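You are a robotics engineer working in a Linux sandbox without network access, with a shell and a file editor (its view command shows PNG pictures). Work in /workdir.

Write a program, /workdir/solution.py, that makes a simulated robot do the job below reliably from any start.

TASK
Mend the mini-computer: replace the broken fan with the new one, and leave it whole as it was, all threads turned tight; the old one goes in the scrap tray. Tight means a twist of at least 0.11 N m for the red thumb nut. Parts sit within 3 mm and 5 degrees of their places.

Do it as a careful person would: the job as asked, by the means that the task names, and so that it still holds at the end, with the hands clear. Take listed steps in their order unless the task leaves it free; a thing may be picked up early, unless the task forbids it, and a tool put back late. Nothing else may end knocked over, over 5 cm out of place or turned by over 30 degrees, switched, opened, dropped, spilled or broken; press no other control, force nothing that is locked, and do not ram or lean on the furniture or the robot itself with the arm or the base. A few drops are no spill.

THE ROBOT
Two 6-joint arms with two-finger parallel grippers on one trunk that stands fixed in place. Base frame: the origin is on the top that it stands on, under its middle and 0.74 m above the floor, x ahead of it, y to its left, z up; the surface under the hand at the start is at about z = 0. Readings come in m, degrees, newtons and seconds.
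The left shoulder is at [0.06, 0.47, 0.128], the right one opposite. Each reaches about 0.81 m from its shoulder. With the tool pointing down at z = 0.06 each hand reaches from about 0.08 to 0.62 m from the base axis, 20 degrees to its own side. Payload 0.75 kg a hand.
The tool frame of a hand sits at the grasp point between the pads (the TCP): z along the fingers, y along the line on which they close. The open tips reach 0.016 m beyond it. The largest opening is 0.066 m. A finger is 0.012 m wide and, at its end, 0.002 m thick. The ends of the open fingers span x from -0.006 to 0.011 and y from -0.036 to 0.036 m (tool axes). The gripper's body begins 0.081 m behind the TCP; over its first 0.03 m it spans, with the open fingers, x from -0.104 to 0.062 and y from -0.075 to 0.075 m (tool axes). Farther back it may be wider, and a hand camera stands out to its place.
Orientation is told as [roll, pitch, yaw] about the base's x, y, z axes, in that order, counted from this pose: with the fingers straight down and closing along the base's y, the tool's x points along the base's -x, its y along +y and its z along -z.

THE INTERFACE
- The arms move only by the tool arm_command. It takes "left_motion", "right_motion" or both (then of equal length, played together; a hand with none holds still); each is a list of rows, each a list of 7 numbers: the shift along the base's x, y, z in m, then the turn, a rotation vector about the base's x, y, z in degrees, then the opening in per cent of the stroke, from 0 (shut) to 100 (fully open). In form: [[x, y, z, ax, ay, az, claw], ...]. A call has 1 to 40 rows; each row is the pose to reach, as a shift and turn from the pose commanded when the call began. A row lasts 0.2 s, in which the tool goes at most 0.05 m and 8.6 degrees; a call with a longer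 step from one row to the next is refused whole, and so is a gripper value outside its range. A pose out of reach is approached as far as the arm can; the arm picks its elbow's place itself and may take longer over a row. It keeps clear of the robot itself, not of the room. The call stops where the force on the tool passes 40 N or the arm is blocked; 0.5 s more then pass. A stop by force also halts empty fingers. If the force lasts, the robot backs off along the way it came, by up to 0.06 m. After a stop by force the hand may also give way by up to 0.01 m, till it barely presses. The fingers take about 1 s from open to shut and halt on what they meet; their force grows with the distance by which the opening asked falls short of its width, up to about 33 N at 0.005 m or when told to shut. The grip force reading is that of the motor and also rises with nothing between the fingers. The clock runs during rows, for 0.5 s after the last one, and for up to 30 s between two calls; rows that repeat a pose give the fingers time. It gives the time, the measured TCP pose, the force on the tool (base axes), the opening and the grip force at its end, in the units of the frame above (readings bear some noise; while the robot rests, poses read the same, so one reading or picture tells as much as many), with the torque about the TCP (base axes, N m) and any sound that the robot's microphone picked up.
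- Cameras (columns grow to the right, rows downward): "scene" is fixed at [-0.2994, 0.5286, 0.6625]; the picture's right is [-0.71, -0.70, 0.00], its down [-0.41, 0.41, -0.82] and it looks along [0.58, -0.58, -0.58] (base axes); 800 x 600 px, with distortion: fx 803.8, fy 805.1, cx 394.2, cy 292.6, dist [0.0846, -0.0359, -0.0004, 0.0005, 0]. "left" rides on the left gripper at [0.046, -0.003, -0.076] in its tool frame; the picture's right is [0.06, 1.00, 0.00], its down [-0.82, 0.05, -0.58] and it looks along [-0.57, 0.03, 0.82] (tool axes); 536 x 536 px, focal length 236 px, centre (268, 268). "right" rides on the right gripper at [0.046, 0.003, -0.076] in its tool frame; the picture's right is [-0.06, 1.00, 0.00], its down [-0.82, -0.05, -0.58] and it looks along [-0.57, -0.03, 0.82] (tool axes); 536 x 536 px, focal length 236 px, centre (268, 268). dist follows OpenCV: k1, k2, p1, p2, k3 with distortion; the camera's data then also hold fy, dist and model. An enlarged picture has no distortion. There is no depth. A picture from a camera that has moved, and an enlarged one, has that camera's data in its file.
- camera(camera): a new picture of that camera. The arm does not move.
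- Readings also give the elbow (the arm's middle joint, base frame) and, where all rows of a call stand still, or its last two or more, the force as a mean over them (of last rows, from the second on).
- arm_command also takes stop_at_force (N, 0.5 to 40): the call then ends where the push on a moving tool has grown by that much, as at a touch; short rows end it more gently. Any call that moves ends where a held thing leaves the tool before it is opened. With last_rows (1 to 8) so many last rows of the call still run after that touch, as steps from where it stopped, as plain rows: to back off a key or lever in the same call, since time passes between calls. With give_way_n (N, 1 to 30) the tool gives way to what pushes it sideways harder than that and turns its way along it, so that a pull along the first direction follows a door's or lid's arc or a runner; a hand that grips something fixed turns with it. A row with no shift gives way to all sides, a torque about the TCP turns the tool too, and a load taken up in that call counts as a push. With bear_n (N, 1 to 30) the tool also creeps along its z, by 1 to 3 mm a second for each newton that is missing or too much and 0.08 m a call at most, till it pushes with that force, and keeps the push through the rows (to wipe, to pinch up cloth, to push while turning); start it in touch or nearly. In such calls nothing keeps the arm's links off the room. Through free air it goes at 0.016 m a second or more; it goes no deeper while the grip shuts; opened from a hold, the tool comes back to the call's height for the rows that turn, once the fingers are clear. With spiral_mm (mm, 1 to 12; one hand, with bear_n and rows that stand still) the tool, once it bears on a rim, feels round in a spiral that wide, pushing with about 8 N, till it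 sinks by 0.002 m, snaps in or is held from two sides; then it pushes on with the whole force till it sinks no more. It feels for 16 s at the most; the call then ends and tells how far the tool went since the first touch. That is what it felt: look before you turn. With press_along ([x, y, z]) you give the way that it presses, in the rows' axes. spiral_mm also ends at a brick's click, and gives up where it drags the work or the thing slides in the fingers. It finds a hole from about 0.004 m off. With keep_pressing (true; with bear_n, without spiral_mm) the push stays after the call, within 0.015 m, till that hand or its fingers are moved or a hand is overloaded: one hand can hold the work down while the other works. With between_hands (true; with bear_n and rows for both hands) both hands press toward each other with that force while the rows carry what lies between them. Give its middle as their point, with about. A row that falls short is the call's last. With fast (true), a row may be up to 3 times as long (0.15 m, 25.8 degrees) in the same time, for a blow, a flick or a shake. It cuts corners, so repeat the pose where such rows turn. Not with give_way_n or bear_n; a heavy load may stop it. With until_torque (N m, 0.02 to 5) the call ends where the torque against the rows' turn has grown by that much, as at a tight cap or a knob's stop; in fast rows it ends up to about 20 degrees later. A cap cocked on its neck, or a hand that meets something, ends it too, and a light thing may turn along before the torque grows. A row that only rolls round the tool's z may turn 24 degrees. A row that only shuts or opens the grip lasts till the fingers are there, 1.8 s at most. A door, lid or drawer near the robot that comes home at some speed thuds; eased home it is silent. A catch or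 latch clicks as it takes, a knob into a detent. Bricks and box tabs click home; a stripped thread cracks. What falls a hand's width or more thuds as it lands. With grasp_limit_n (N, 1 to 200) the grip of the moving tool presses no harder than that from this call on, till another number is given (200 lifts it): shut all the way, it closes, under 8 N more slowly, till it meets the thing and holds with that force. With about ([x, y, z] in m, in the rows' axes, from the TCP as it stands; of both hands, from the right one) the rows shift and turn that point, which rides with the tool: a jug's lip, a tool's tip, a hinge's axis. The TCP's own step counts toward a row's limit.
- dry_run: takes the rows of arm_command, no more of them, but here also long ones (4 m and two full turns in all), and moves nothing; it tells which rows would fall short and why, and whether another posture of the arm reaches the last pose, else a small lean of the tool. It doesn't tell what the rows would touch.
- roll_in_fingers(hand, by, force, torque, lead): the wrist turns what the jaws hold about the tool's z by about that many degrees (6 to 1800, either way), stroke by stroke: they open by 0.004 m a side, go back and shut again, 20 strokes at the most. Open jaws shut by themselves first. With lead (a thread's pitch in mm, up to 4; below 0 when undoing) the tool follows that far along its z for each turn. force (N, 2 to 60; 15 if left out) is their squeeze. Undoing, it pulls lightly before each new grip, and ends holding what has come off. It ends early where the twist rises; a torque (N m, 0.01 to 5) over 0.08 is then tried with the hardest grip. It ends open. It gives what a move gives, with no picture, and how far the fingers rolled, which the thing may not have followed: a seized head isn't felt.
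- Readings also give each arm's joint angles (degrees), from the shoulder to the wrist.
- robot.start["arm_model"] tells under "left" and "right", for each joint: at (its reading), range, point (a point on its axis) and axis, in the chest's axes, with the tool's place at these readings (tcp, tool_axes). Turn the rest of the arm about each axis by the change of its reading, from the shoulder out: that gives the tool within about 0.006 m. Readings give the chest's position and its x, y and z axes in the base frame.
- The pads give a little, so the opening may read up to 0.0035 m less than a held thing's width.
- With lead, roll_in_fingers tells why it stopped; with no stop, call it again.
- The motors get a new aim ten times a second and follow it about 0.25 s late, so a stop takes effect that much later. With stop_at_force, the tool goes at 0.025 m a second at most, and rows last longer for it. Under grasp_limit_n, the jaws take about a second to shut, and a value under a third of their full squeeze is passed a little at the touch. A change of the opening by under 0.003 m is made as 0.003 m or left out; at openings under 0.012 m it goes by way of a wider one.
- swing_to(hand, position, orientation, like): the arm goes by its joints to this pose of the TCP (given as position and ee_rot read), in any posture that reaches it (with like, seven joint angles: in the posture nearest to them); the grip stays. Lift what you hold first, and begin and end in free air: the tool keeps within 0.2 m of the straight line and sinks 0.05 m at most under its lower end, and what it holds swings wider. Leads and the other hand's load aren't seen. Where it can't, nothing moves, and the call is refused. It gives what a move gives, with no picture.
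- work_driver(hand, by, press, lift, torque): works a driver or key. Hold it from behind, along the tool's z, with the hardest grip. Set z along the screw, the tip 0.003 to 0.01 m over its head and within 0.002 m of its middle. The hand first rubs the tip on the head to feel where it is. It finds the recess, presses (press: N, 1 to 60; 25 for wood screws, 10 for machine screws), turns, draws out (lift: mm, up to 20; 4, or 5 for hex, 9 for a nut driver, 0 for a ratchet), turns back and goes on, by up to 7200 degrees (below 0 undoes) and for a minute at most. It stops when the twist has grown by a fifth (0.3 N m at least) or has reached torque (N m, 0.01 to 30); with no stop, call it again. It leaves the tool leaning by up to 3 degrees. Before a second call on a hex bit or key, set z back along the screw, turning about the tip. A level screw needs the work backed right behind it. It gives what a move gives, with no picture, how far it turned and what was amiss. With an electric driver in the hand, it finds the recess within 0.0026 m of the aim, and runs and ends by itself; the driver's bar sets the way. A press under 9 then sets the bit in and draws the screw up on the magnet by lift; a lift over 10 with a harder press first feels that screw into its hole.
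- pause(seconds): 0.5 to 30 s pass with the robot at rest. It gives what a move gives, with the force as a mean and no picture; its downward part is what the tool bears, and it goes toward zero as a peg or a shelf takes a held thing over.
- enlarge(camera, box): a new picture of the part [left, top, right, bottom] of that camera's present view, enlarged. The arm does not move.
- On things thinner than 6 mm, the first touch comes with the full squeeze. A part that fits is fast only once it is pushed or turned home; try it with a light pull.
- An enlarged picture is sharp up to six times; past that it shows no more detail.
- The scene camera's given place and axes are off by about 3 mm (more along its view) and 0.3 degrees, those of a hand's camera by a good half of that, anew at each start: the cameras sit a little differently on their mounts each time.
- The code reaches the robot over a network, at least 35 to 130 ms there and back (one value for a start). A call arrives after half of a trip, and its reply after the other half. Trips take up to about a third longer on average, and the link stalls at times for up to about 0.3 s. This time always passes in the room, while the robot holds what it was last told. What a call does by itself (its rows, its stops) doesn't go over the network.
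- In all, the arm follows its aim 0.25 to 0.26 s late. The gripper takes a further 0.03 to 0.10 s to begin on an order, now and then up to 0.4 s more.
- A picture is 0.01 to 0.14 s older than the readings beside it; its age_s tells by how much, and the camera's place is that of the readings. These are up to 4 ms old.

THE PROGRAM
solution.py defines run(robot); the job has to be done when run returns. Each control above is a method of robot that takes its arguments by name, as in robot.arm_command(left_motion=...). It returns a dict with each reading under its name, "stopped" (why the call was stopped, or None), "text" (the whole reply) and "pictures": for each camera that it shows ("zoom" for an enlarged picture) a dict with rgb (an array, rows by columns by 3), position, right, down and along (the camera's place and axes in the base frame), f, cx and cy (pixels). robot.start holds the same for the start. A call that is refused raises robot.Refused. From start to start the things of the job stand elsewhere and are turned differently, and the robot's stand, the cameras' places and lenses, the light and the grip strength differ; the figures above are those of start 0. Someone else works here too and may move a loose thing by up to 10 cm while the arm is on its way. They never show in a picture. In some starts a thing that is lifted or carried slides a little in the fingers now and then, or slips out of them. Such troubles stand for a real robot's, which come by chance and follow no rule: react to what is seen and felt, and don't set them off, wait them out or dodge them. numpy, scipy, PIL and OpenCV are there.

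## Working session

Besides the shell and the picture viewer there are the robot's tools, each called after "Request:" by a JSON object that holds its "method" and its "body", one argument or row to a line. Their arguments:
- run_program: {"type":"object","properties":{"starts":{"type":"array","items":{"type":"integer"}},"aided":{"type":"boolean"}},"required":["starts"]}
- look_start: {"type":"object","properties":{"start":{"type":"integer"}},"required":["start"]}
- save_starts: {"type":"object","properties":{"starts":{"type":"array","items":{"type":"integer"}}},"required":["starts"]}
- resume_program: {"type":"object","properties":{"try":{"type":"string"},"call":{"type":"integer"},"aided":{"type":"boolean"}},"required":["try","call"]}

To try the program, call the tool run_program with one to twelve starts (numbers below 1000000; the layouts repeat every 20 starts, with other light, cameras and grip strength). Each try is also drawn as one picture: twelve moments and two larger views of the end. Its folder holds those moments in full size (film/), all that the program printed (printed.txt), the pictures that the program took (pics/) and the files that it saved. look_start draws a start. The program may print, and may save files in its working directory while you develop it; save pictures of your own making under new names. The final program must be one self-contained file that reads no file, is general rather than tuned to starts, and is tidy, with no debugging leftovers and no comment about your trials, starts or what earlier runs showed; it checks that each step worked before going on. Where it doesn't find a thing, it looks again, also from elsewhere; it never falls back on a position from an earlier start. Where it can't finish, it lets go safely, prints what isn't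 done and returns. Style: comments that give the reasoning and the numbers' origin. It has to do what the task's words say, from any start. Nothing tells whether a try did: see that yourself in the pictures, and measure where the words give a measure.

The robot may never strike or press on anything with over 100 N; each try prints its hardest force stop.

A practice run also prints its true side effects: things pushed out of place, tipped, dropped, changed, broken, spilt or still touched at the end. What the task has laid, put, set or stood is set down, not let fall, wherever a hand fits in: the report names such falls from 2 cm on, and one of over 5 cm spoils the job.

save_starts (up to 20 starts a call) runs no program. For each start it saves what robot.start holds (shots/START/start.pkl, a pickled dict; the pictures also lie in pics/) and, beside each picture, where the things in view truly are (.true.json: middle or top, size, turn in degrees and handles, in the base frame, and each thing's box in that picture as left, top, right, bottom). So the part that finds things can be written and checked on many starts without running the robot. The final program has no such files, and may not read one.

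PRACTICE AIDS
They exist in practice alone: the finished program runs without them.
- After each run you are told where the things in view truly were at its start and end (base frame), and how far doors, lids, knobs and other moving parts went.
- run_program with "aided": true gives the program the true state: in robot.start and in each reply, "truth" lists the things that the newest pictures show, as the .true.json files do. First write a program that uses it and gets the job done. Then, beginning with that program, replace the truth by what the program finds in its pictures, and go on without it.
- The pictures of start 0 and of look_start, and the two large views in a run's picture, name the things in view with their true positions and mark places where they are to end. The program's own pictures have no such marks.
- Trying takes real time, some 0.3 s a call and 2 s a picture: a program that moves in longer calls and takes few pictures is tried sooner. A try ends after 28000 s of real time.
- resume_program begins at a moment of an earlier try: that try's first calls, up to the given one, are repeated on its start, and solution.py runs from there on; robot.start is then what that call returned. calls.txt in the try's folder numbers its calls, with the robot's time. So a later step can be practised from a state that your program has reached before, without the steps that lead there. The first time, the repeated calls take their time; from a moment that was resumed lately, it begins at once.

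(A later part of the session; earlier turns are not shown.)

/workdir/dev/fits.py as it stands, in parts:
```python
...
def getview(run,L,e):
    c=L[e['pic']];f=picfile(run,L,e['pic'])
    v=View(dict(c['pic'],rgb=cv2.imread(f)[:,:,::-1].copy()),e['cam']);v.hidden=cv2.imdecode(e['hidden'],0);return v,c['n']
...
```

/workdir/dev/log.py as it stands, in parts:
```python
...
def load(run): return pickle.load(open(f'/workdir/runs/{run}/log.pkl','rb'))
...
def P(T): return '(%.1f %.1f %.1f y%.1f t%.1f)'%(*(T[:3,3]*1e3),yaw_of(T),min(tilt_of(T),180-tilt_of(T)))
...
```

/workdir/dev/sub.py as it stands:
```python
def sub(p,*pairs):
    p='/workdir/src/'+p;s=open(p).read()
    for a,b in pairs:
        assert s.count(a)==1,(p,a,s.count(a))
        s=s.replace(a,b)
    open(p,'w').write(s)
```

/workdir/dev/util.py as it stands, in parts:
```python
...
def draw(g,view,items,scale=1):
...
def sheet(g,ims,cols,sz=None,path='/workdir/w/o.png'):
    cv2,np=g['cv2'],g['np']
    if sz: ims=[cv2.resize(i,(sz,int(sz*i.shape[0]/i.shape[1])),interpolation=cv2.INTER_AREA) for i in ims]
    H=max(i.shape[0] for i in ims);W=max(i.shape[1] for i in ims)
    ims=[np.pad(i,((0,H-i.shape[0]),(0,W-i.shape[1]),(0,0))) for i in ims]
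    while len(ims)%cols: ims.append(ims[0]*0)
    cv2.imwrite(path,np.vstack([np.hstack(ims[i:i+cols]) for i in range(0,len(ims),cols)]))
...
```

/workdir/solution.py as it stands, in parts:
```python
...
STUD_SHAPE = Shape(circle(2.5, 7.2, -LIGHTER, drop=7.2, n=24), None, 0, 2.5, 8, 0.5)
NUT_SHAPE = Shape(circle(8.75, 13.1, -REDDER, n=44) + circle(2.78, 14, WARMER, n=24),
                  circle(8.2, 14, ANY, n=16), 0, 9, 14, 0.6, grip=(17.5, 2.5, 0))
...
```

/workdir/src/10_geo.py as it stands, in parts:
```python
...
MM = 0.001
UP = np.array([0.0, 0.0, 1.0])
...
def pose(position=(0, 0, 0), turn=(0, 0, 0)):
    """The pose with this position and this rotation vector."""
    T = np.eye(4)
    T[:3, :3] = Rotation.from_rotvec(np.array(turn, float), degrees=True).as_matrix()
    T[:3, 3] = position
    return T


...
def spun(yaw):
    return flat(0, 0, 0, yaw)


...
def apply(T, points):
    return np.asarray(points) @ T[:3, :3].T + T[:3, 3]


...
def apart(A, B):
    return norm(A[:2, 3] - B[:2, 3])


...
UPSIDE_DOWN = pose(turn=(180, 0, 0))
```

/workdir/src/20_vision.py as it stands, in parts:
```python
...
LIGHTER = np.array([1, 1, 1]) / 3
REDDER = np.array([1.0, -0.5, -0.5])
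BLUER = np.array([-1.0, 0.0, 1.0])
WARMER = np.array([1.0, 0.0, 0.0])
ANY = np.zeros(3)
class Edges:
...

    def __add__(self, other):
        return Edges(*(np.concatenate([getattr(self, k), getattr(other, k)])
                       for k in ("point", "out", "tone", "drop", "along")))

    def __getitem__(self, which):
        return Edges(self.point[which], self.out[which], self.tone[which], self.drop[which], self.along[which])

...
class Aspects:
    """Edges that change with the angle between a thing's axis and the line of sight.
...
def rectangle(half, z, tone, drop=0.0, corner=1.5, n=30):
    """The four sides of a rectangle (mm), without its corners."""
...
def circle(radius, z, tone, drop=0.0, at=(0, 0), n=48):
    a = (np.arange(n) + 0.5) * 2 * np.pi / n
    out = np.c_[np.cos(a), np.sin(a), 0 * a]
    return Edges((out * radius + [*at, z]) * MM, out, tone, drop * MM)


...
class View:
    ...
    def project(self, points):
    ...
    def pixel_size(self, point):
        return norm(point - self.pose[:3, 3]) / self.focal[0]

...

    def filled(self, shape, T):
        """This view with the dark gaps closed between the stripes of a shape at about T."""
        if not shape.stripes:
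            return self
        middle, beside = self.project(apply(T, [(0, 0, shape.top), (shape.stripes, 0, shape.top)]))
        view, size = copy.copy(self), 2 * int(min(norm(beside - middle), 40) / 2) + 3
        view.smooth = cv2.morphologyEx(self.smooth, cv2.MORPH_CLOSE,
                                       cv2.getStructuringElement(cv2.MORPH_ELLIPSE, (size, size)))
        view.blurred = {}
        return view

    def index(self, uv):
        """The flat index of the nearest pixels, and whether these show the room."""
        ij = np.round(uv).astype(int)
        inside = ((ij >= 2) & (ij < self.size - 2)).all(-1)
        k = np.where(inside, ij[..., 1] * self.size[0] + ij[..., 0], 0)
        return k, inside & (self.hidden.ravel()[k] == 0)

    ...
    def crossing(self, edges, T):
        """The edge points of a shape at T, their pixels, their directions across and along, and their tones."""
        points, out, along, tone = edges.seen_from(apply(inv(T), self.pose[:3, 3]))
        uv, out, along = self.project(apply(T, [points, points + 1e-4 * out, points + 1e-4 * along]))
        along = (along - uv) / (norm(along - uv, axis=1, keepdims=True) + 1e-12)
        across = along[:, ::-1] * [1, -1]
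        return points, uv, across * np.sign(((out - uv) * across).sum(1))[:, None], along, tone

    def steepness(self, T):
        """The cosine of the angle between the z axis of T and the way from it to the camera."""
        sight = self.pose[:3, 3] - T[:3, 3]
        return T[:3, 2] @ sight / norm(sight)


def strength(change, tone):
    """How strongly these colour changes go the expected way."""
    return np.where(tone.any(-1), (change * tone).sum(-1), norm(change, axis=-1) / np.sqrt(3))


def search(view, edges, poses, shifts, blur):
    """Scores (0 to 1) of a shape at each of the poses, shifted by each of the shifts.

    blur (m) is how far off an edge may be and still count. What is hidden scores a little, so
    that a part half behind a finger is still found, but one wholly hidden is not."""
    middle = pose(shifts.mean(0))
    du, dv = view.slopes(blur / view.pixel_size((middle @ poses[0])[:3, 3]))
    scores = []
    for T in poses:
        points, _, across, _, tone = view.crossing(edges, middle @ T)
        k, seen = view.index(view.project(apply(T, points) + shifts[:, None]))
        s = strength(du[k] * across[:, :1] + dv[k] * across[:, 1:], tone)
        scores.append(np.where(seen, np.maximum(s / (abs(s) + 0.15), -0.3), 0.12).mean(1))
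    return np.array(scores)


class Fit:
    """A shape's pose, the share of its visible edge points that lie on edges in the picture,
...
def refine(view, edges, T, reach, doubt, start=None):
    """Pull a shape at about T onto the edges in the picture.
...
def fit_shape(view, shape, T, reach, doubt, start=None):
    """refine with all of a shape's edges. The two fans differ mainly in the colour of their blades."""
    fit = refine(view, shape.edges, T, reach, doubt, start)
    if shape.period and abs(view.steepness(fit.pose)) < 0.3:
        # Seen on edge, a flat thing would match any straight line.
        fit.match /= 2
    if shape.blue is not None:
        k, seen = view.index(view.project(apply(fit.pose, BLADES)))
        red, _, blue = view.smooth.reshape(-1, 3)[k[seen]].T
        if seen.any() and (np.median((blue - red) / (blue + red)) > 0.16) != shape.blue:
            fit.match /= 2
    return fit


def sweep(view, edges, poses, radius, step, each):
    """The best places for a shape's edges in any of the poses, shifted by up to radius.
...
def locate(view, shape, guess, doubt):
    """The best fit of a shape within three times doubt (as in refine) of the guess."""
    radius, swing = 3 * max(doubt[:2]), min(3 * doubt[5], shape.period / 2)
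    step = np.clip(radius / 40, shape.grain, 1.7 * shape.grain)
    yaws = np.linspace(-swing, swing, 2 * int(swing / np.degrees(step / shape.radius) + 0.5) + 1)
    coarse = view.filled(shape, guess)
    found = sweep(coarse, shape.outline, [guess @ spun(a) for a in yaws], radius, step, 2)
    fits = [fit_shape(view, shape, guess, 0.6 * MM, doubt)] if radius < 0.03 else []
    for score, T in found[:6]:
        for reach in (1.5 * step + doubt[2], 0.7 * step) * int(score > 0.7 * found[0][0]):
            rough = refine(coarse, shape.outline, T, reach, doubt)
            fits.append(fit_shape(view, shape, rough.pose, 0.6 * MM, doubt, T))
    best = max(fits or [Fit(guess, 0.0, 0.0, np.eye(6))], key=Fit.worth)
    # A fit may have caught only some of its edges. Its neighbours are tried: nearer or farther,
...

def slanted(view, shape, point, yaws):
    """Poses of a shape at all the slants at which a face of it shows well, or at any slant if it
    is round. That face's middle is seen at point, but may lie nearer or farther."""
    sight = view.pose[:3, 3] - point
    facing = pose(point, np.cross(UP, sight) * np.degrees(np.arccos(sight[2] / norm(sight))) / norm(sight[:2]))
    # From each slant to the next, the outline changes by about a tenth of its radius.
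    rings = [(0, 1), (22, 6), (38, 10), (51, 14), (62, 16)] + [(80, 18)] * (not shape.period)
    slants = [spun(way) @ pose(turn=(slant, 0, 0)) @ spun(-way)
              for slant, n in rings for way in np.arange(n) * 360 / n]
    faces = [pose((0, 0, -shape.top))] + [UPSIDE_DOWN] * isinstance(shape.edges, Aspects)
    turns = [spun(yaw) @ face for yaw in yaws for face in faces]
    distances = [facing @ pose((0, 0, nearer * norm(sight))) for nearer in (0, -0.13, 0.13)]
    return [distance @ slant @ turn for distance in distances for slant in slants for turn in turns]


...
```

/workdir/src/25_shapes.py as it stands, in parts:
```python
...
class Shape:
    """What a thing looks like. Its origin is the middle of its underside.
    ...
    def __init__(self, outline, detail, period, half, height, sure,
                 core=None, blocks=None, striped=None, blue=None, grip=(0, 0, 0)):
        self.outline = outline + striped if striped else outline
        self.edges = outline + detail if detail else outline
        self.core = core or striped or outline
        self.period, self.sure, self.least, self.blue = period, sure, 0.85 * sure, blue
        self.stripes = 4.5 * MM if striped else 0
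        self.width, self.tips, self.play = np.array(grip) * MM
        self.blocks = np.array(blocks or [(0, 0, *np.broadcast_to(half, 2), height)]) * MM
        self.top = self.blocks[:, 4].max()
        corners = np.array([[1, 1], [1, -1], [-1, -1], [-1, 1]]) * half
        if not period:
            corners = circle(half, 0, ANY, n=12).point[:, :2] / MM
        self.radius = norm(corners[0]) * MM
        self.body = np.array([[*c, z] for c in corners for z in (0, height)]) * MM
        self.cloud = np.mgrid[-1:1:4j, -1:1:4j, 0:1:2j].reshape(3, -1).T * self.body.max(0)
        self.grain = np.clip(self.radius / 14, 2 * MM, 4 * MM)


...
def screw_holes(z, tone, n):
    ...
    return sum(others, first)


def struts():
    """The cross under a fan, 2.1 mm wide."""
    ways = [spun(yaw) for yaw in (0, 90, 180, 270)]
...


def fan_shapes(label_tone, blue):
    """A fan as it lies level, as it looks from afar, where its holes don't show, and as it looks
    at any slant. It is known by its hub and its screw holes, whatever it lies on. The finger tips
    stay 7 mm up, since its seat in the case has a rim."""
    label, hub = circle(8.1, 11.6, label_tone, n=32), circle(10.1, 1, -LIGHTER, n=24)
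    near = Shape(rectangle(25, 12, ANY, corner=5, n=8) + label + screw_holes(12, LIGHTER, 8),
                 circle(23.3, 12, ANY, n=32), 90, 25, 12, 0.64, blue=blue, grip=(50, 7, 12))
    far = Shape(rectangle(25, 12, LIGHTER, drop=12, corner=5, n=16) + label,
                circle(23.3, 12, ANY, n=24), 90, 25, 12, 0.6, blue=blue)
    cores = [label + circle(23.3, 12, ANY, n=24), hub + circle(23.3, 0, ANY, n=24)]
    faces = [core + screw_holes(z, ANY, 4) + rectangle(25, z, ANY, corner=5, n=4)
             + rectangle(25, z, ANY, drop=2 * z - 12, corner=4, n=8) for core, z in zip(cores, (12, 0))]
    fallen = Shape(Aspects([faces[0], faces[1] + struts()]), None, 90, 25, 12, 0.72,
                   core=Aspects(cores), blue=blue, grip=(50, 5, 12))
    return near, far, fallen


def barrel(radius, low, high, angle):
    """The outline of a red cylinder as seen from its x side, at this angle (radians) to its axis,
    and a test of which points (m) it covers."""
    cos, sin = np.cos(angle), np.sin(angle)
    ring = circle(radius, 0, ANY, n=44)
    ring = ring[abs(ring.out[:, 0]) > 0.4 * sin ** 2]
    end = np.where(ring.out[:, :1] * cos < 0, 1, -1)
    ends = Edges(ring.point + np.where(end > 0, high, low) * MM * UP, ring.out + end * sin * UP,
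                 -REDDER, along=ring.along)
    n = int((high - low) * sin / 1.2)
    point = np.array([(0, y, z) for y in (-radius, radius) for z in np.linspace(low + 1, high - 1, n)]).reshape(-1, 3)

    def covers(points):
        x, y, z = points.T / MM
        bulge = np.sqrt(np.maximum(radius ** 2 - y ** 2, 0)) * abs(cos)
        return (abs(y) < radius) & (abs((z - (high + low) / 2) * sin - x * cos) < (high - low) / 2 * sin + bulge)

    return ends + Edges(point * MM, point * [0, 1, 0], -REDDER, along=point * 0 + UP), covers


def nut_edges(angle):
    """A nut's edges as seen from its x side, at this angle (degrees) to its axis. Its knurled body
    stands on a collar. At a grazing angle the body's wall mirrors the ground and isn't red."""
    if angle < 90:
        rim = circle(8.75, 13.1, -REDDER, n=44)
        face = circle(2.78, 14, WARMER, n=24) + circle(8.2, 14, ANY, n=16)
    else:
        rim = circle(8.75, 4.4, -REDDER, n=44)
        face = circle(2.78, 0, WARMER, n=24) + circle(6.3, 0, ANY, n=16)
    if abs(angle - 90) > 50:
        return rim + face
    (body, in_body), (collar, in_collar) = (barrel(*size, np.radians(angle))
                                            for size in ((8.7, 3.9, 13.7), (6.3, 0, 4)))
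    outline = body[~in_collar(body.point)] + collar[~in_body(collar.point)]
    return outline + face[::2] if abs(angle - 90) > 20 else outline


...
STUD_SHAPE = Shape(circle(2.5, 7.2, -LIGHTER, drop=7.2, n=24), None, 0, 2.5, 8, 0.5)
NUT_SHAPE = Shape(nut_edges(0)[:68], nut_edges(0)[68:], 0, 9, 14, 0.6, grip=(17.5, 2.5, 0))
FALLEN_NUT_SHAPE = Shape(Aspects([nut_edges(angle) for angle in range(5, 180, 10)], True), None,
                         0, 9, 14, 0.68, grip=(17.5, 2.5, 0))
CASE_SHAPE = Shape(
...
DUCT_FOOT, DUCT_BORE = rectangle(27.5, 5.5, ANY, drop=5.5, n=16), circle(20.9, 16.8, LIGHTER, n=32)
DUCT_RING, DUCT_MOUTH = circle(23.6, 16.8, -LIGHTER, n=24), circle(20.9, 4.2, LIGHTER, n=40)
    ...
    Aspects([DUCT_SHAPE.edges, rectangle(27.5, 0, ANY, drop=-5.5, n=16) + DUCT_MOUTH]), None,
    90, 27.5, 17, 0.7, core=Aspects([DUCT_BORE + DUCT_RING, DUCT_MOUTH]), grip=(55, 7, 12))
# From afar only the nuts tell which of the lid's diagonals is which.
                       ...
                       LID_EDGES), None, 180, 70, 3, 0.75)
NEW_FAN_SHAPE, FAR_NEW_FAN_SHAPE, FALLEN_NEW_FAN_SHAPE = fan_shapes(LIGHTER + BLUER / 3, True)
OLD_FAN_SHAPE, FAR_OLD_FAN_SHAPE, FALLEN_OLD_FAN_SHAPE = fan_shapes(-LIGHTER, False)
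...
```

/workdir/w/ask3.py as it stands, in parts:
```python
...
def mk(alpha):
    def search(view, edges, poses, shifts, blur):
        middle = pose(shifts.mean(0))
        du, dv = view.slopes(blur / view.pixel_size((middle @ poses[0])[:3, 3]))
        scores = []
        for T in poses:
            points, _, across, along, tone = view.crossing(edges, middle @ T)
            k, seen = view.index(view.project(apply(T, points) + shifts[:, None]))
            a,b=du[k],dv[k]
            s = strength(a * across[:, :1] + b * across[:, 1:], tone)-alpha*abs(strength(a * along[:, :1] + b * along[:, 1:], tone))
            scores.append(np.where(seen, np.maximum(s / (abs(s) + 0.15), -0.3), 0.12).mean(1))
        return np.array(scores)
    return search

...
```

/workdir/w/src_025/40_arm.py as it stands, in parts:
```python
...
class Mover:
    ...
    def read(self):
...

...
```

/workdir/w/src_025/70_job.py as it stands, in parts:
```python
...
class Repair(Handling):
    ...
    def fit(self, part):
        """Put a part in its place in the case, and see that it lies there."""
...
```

```bash
cd /workdir && python3 - <<'E'
import sys;sys.path.insert(0,'dev')
from sub import sub
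s=open('src/20_vision.py').read()
a=s.index('def slanted(')
s=s[:a]+'''def fallen_poses(view, shape, point):
    """The poses, apart from its yaw, in which a shape may be seen at point, or a little nearer or
    farther. A nut rests on an end or on its side. A flat thing may lean anyhow, but is only told
    while one of its faces shows well."""
    sight = view.pose[:3, 3] - point
    if shape.period:
        facing = pose(turn=np.cross(UP, sight) * np.degrees(np.arccos(sight[2] / norm(sight))) / norm(sight[:2]))
        faces = [pose((0, 0, -shape.top))] + [UPSIDE_DOWN] * isinstance(shape.core, Aspects)
        # A circle looks the same at opposite slants, so half of the ways round are enough.
        turns = [facing @ spun(way) @ pose(turn=(slant, 0, 0)) @ face for face in faces
                 for slant, n in ((0, 1), (35, 4), (52, 6), (64, 8)) for way in np.arange(n) * 180 / n]
    else:
        turns = [np.eye(4), UPSIDE_DOWN] + [spun(way) @ pose(turn=(90, 0, 0)) for way in range(0, 360, 20)]
        turns = [turn @ pose((0, 0, -shape.top / 2)) for turn in turns]
    return [pose(point + nearer * sight) @ turn for nearer in (0, -0.13, 0.13) for turn in turns]


def locate_askew(view, shape, point, radius):
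    """The best fit of a shape that lies anyhow within radius of point. Its round core is sought
    first, which tells its place and slant; only then is its yaw tried."""
    coarse, step = view.simplified(shape, pose(point)), 2 * MM
    doubt = [0.01] * 3 + [10 if shape.period else 2] * 2 + [10]
    cores = [refine(coarse, shape.core, T, reach, doubt) for reach in (step, 2 * step) for _, T
             in sweep(coarse, shape.core, fallen_poses(view, shape, point), radius, step, 8)[:20]]
    starts, fits = [], [Fit(pose(point), 0.0, 0.0, np.eye(6))]
    for core in sorted(cores, key=Fit.worth, reverse=True):
        T = core.pose
        if len(starts) < 8 and all(apart(T, S) > 5 * MM or T[:3, 2] @ S[:3, 2] < 0.97 for S in starts):
            starts.append(T)
            if shape.period:
                middle = apply(T, view.crossing(shape.core, T)[0].mean(0))
                sight = view.pose[:3, 3] - middle
                starts.append(pose(middle, 180 * sight / norm(sight)) @ pose(-middle) @ T)
    for T in starts:
        for yaw in range(0, shape.period or 1, 10):
            rough = refine(coarse, shape.outline, T @ spun(yaw), max(shape.radius / 14, MM), doubt)
            fits.append(fit_shape(view, shape, rough.pose, 0.6 * MM, doubt))
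    fits = sorted(fits, key=Fit.worth)[-3:]
    return max(fits + [locate(view, shape, fit.pose, np.array(doubt) * 0.3) for fit in fits], key=Fit.worth)
'''
open('src/20_vision.py','w').write(s)
sub('20_vision.py',('''    def filled(self, shape, T):
        """This view with the dark gaps closed between the stripes of a shape at about T."""
        if not shape.stripes:
            return self
        middle, beside = self.project(apply(T, [(0, 0, shape.top), (shape.stripes, 0, shape.top)]))
        view, size = copy.copy(self), 2 * int(min(norm(beside - middle), 40) / 2) + 3
        view.smooth = cv2.morphologyEx(self.smooth, cv2.MORPH_CLOSE,
                                       cv2.getStructuringElement(cv2.MORPH_ELLIPSE, (size, size)))
        view.blurred = {}
        return view
''','''    def simplified(self, shape, T):
        """This view without the stripes of a shape at about T: the dark gaps of a grille are
        closed, and of a red thing only the red is left."""
        if not (shape.stripes or shape.red):
            return self
        view = copy.copy(self)
        view.blurred = {}
        if shape.red:
            red, green = self.smooth[..., :1], self.smooth[..., 1:2]
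            view.smooth = 1 + np.clip(4 * (red - green) / (red + green) - 0.3, 0, 1) * np.float32(WARMER)
        else:
            middle, beside = self.project(apply(T, [(0, 0, shape.top), (shape.stripes, 0, shape.top)]))
            size = 2 * int(min(norm(beside - middle), 40) / 2) + 3
            view.smooth = cv2.morphologyEx(self.smooth, cv2.MORPH_CLOSE,
                                           cv2.getStructuringElement(cv2.MORPH_ELLIPSE, (size, size)))
        return view
'''),("coarse = view.filled(shape, guess)","coarse = view.simplified(shape, guess)"),
('''        points, _, across, _, tone = view.crossing(edges, middle @ T)
        k, seen = view.index(view.project(apply(T, points) + shifts[:, None]))
        s = strength(du[k] * across[:, :1] + dv[k] * across[:, 1:], tone)
''','''        points, _, across, along, tone = view.crossing(edges, middle @ T)
        k, seen = view.index(view.project(apply(T, points) + shifts[:, None]))
        right, down = du[k], dv[k]
        # A change along the edge counts against it, or any busy patch would score well.
        s, against = (strength(right * way[:, :1] + down * way[:, 1:], tone) for way in (across, along))
        s -= abs(against)
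'''),
('''    def __getitem__(self, which):
        return Aspects(''','''    def __add__(self, other):
        return Aspects([a + b for a, b in zip(self.table, other.table)], self.is_round)

    def __getitem__(self, which):
        return Aspects('''))
s=open('src/25_shapes.py').read()
a=s.index('def nut_edges(');b=s.index('STUDS = ')
s=s[:a]+'''def nut_outline(angle):
    """A nut's outline as seen from its x side, at this angle (degrees) to its axis. Its knurled
    body stands on a collar. At a grazing angle the body's wall mirrors the ground and isn't red."""
    if abs(angle - 90) > 50:
        return circle(8.75, 13.1 if angle < 90 else 4.4, -REDDER, n=44)
    (body, in_body), (collar, in_collar) = (barrel(*size, np.radians(angle))
                                            for size in ((8.7, 3.9, 13.7), (6.3, 0, 4)))
    return body[~in_collar(body.point)] + collar[~in_body(collar.point)]


def nut_face(angle):
    """The hole and the outer circle on the end of a nut that shows at this angle to its axis."""
    z, radius = (14, 8.2) if angle < 90 else (0, 6.3)
    n = int(10 * np.cos(np.radians(angle)) ** 2)
    return circle(2.78, z, WARMER, n=2 * n) + circle(radius, z, ANY, n=2 * n)


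'''+s[b:]
open('src/25_shapes.py','w').write(s)
sub('25_shapes.py',("""NUT_SHAPE = Shape(nut_edges(0)[:68], nut_edges(0)[68:], 0, 9, 14, 0.6, grip=(17.5, 2.5, 0))
FALLEN_NUT_SHAPE = Shape(Aspects([nut_edges(angle) for angle in range(5, 180, 10)], True), None,
                         0, 9, 14, 0.68, grip=(17.5, 2.5, 0))""","""NUT_SHAPE = Shape(nut_outline(0) + circle(2.78, 14, WARMER, n=24), circle(8.2, 14, ANY, n=16),
                  0, 9, 14, 0.6, grip=(17.5, 2.5, 0))
FALLEN_NUT_SHAPE = Shape(*(Aspects([edges(angle) for angle in range(5, 180, 10)], True)
                           for edges in (nut_outline, nut_face)), 0, 9, 14, 0.65, red=True, grip=(17.5, 2.5, 0))"""),
("striped=None, blue=None, grip","striped=None, red=False, blue=None, grip"),
("        self.period, self.sure, self.least, self.blue = period, sure, 0.85 * sure, blue\n","        self.period, self.sure, self.least, self.red, self.blue = period, sure, 0.85 * sure, red, blue\n"),
('''    cores = [label + circle(23.3, 12, ANY, n=24), hub + circle(23.3, 0, ANY, n=24)]
    faces = [core + screw_holes(z, ANY, 4) + rectangle(25, z, ANY, corner=5, n=4)
             + rectangle(25, z, ANY, drop=2 * z - 12, corner=4, n=8) for core, z in zip(cores, (12, 0))]
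    fallen = Shape(Aspects([faces[0], faces[1] + struts()]), None, 90, 25, 12, 0.72,
                   core=Aspects(cores), blue=blue, grip=(50, 5, 12))
''','''    top, under = (screw_holes(z, ANY, 4) + circle(23.3, z, ANY, n=24) + rectangle(25, z, ANY, corner=5, n=4)
                  + rectangle(25, z, ANY, drop=2 * z - 12, corner=4, n=8) for z in (12, 0))
    fallen = Shape(Aspects([label + top, hub + under + struts()]), None, 90, 25, 12, 0.72,
                   core=Aspects([label, hub]), blue=blue, grip=(50, 5, 12))
'''),("fan_shapes(LIGHTER + BLUER / 3, True)","fan_shapes(LIGHTER + BLUER / 2, True)"),("circle(8.1, 11.6, label_tone","circle(8.05, 11.6, label_tone"),
("core=Aspects([DUCT_BORE + DUCT_RING, DUCT_MOUTH])","core=Aspects([DUCT_BORE, DUCT_MOUTH])"))
E
export OMP_NUM_THREADS=1 OPENBLAS_NUM_THREADS=1; time python3 w/ask1.py 023_start13:699,707,714,721,728,735 026_start1:688,702,787,801 026_start3:768,782 025_start116:1552,1576,1610,1645,1652,1693,1743,1752
```

```text
023_start13 699 m0.91 s1.00 err [-1.  2. -0.] tilt 45 true 45 view 60 12 s
023_start13 707 m0.89 s1.00 err [-3.  2.  1.] tilt 45 true 45 view 36 13 s
023_start13 714 m0.29 s1.00 err [-16.   1.   2.] tilt 21 true 45 view 62 12 s
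023_start13 721 m0.83 s1.00 err [-1.  0.  0.] tilt 44 true 45 view 9 12 s
023_start13 735 m0.98 s1.00 err [-0.  2. -0.] tilt 45 true 45 view 54 11 s
023_start13 728 m0.53 s1.00 err [-22.  -1. -26.] tilt 41 true 45 view 58 12 s
026_start1 688 m0.98 s1.00 err [ 1. -0. -0.] tilt 180 true 180 view 161 6 s
026_start1 702 m0.99 s1.00 err [0. 2. 2.] tilt 180 true 180 view 138 6 s
026_start1 801 m0.99 s1.00 err [-5. -1.  1.] tilt 179 true 180 view 140 6 s
026_start1 787 m0.94 s1.00 err [-3. -5.  1.] tilt 179 true 180 view 163 6 s
026_start3 768 m1.00 s1.00 err [-0.  1.  2.] tilt 180 true 180 view 160 7 s
026_start3 782 m1.00 s1.00 err [0. 6. 0.] tilt 180 true 180 view 137 7 s
025_start116 1552 m0.61 s1.00 err [ 2.  4. -0.] tilt 89 true 90 view 116 4 s
025_start116 1610 m0.56 s1.00 err [15. 11. -2.] tilt 88 true 90 view 125 3 s
025_start116 1576 m0.72 s1.00 err [2. 3. 1.] tilt 90 true 90 view 106 9 s
025_start116 1645 m0.68 s0.87 err [ 1. -1.  1.] tilt 89 true 90 view 46 3 s
025_start116 1652 m0.62 s1.00 err [  0.  -2. -18.] tilt 90 true 90 view 88 3 s
025_start116 1743 m0.76 s1.00 err [2. 5. 0.] tilt 87 true 90 view 80 3 s
025_start116 1752 m0.68 s0.78 err [2. 2. 3.] tilt 91 true 90 view 34 3 s
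025_start116 1693 m0.69 s1.00 err [0. 3. 2.] tilt 90 true 90 view 84 9 s
real	1m16.415s
user	2m28.730s
sys	0m1.246s
```

View /workdir/w/o.png

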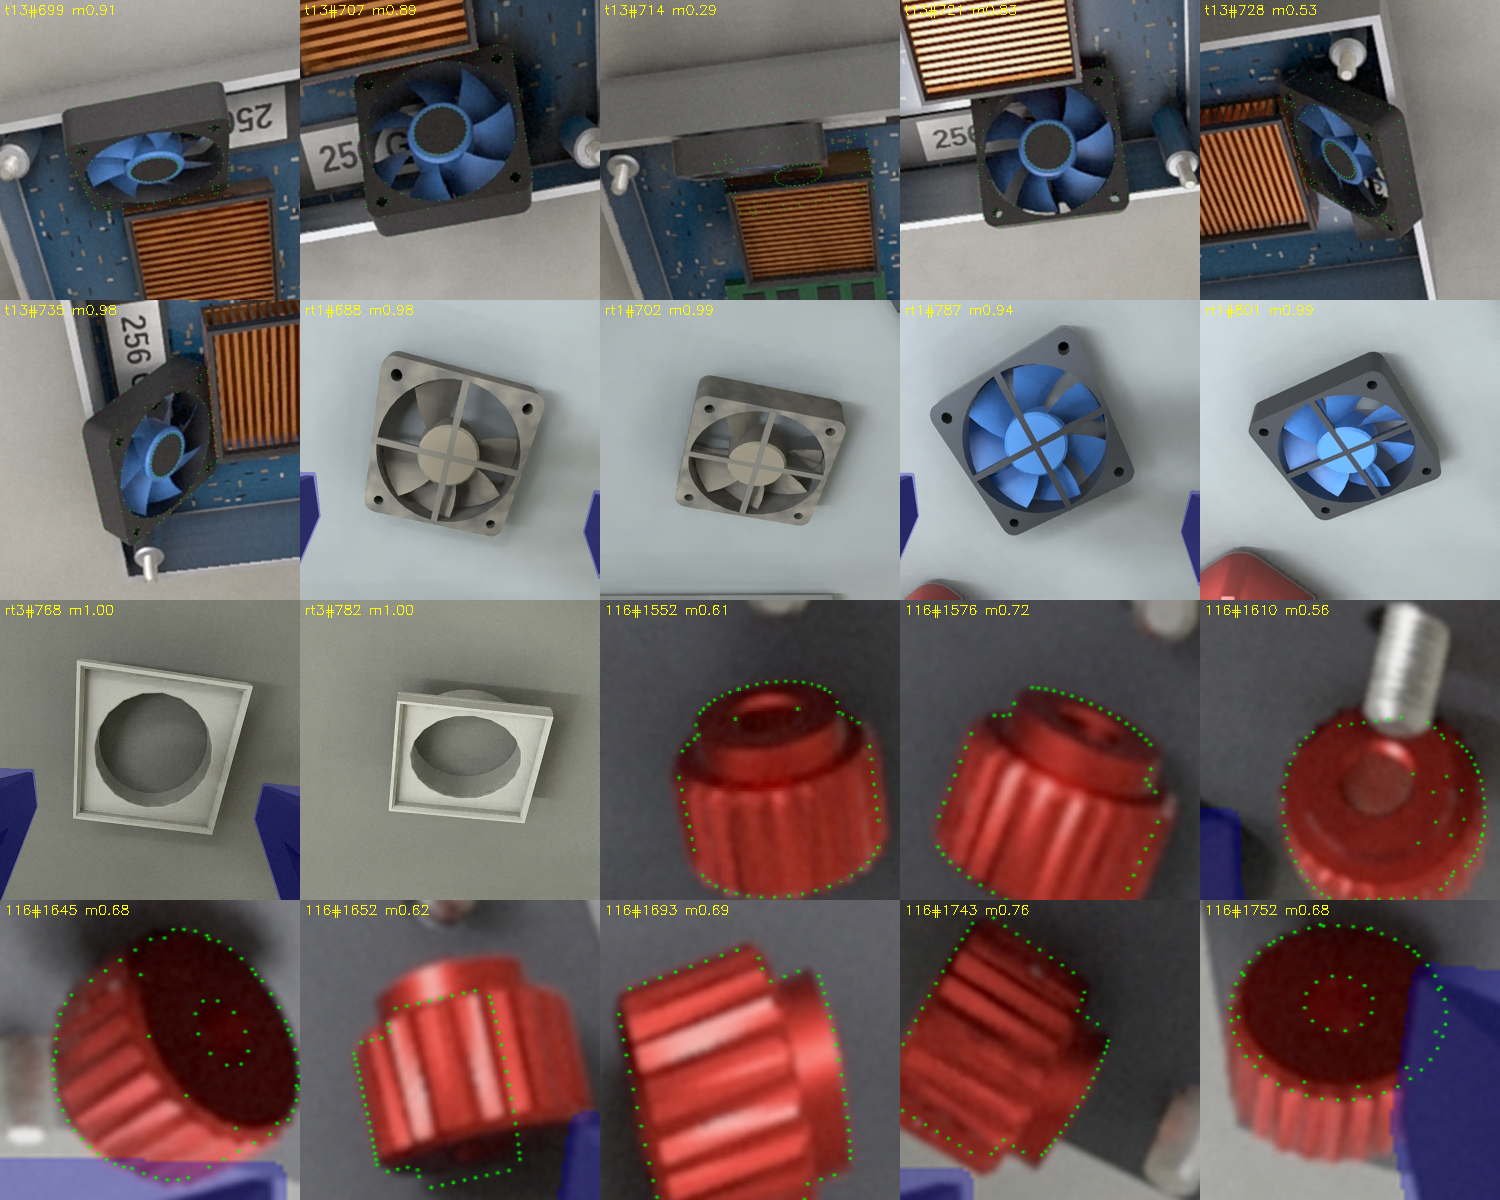

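```bash
cd /workdir && python3 - <<'E'
import sys;sys.path.insert(0,'dev')
from sub import sub
sub('20_vision.py',('''        """This view without the stripes of a shape at about T: the dark gaps of a grille are
        closed, and of a red thing only the red is left."""''','''        """This view without the stripes of a shape at about T. The dark gaps of a grille are closed.
        For a knurled red thing the first channel tells only what is red, and the others the light."""'''),
('''            view.smooth = 1 + np.clip(4 * (red - green) / (red + green) - 0.3, 0, 1) * np.float32(WARMER)
''','''            view.smooth = np.dstack([1 + np.clip(4 * (red - green) / (red + green) - 0.3, 0, 1), red, red])
'''),
('''    fit = refine(view, shape.edges, T, reach, doubt, start)
''','''    fit = refine(view.simplified(shape, T) if shape.red else view, shape.edges, T, reach, doubt, start)
'''))
sub('25_shapes.py',('''                 -REDDER, along=ring.along)''','''                 -WARMER, along=ring.along)'''),
("point * [0, 1, 0], -REDDER, along","point * [0, 1, 0], -WARMER, along"),
("circle(8.75, 13.1 if angle < 90 else 4.4, -REDDER, n=44)","circle(8.9, 13.1 if angle < 90 else 4.4, -WARMER, n=44)"),
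('''    """The hole and the outer circle on the end of a nut that shows at this angle to its axis."""
    z, radius = (14, 8.2) if angle < 90 else (0, 6.3)
    n = int(10 * np.cos(np.radians(angle)) ** 2)
    return circle(2.78, z, WARMER, n=2 * n) + circle(radius, z, ANY, n=2 * n)
''','''    """The hole in the end of a nut that shows at this angle to its axis."""
    return circle(2.78, 14 * (angle < 90), LIGHTER - WARMER / 3, n=int(14 * np.cos(np.radians(angle)) ** 2))
'''),("Shape(nut_outline(0) + circle(2.78","Shape(circle(8.75, 13.1, -REDDER, n=44) + circle(2.78"))
E
cat > w/cal3.py <<'E'
import sys;sys.path.insert(0,'/workdir/dev')
from fits import *
import itertools
S=FALLEN_NUT_SHAPE;V=[];run='025_start116';L=load(run)
for i in (1552,1576,1610,1645,1652,1693,1743,1752):
    v=getview(run,L,L[i])[0];f=locate_askew(v,S,np.array([.271,.166,.053]),.02);V.append((v.simplified(S,f.pose),f.pose,np.degrees(np.arccos(v.steepness(f.pose@pose((0,0,.007)))))));print(i,P(f.pose),'%.2f'%f.match,V[-1][2])
R=[]
for r,lo,hi,rc,c0 in itertools.product((8.8,9.0,9.2),(3.4,3.8),(13.6,14),(6.3,6.6),(0,)):
    ms=[]
    for v,T,a in V:
        (b,ib),(c,ic)=(barrel(*s,np.radians(a)) for s in ((r,lo,hi),(rc,c0,4)));E=b[~ic(b.point)]+c[~ib(c.point)]
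        U=T@spun(np.degrees(np.arctan2(*apply(inv(T),v.pose[:3,3])[1::-1])));ms.append(refine(v,E,U,.0006,[.005]*3+[1,1,5]).match)
    R.append((np.mean(ms),r,lo,hi,rc,np.round(ms,2)))
for x in sorted(R,key=lambda x:-x[0])[:8]: print(x)
sheet(G,[cv2.resize(cv2.getRectSubPix(cv2.resize(cv2.cvtColor(((v.smooth[...,0]-1)*200).astype(np.uint8),cv2.COLOR_GRAY2BGR),None,fx=3,fy=3)//2+draw(G,v,[(S.edges,T)],3)//2,(int(.09/v.pixel_size(T[:3,3])),)*2,tuple(map(float,v.project(apply(T,[0,0,.007]))*3))),(370,370)) for v,T,a in V],4)
E
export OMP_NUM_THREADS=1 OPENBLAS_NUM_THREADS=1; time python3 w/cal3.py
```

```text
1552 (266.0 165.5 55.2 y120.8 t90.0) 0.67 119.59099523624481
1576 (265.6 164.9 59.1 y117.9 t89.4) 0.70 107.65663269656714
1610 (260.4 167.3 59.9 y97.3 t86.9) 0.64 158.55971232382188
1645 (275.1 155.6 52.7 y-159.6 t85.5) 0.70 43.42783138476438
1652 (266.8 164.6 58.4 y117.7 t89.8) 0.69 77.0144968661101
1693 (266.2 166.4 68.7 y119.1 t87.5) 0.62 88.30412082653741
1743 (270.1 161.5 60.6 y114.8 t88.8) 0.64 86.10190154590745
1752 (271.6 167.7 61.5 y176.7 t2.4) 0.65 125.89392853182245
(np.float64(0.6642825613810346), 8.8, 3.8, 13.6, 6.3, array([0.73, 0.75, 0.33, 0.78, 0.7 , 0.66, 0.67, 0.69]))
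(np.float64(0.664094808656278), 9.2, 3.8, 14, 6.6, array([0.75, 0.72, 0.36, 0.78, 0.72, 0.69, 0.67, 0.61]))
(np.float64(0.6623405713802666), 9.0, 3.4, 14, 6.6, array([0.73, 0.69, 0.36, 0.78, 0.65, 0.67, 0.7 , 0.72]))
(np.float64(0.6618974558568735), 9.0, 3.8, 13.6, 6.6, array([0.73, 0.73, 0.33, 0.8 , 0.7 , 0.66, 0.66, 0.69]))
(np.float64(0.6609077189294711), 9.2, 3.8, 13.6, 6.3, array([0.76, 0.81, 0.38, 0.7 , 0.8 , 0.57, 0.67, 0.6 ]))
(np.float64(0.6546378398102537), 9.0, 3.8, 14, 6.6, array([0.71, 0.7 , 0.36, 0.73, 0.67, 0.66, 0.69, 0.71]))
(np.float64(0.6532858973209494), 9.0, 3.4, 13.6, 6.6, array([0.7 , 0.7 , 0.36, 0.77, 0.64, 0.71, 0.65, 0.69]))
(np.float64(0.6530521166524745), 8.8, 3.4, 13.6, 6.3, array([0.71, 0.7 , 0.36, 0.75, 0.66, 0.67, 0.73, 0.64]))
real	0m18.253s
user	0m17.743s
sys	0m0.572s
```

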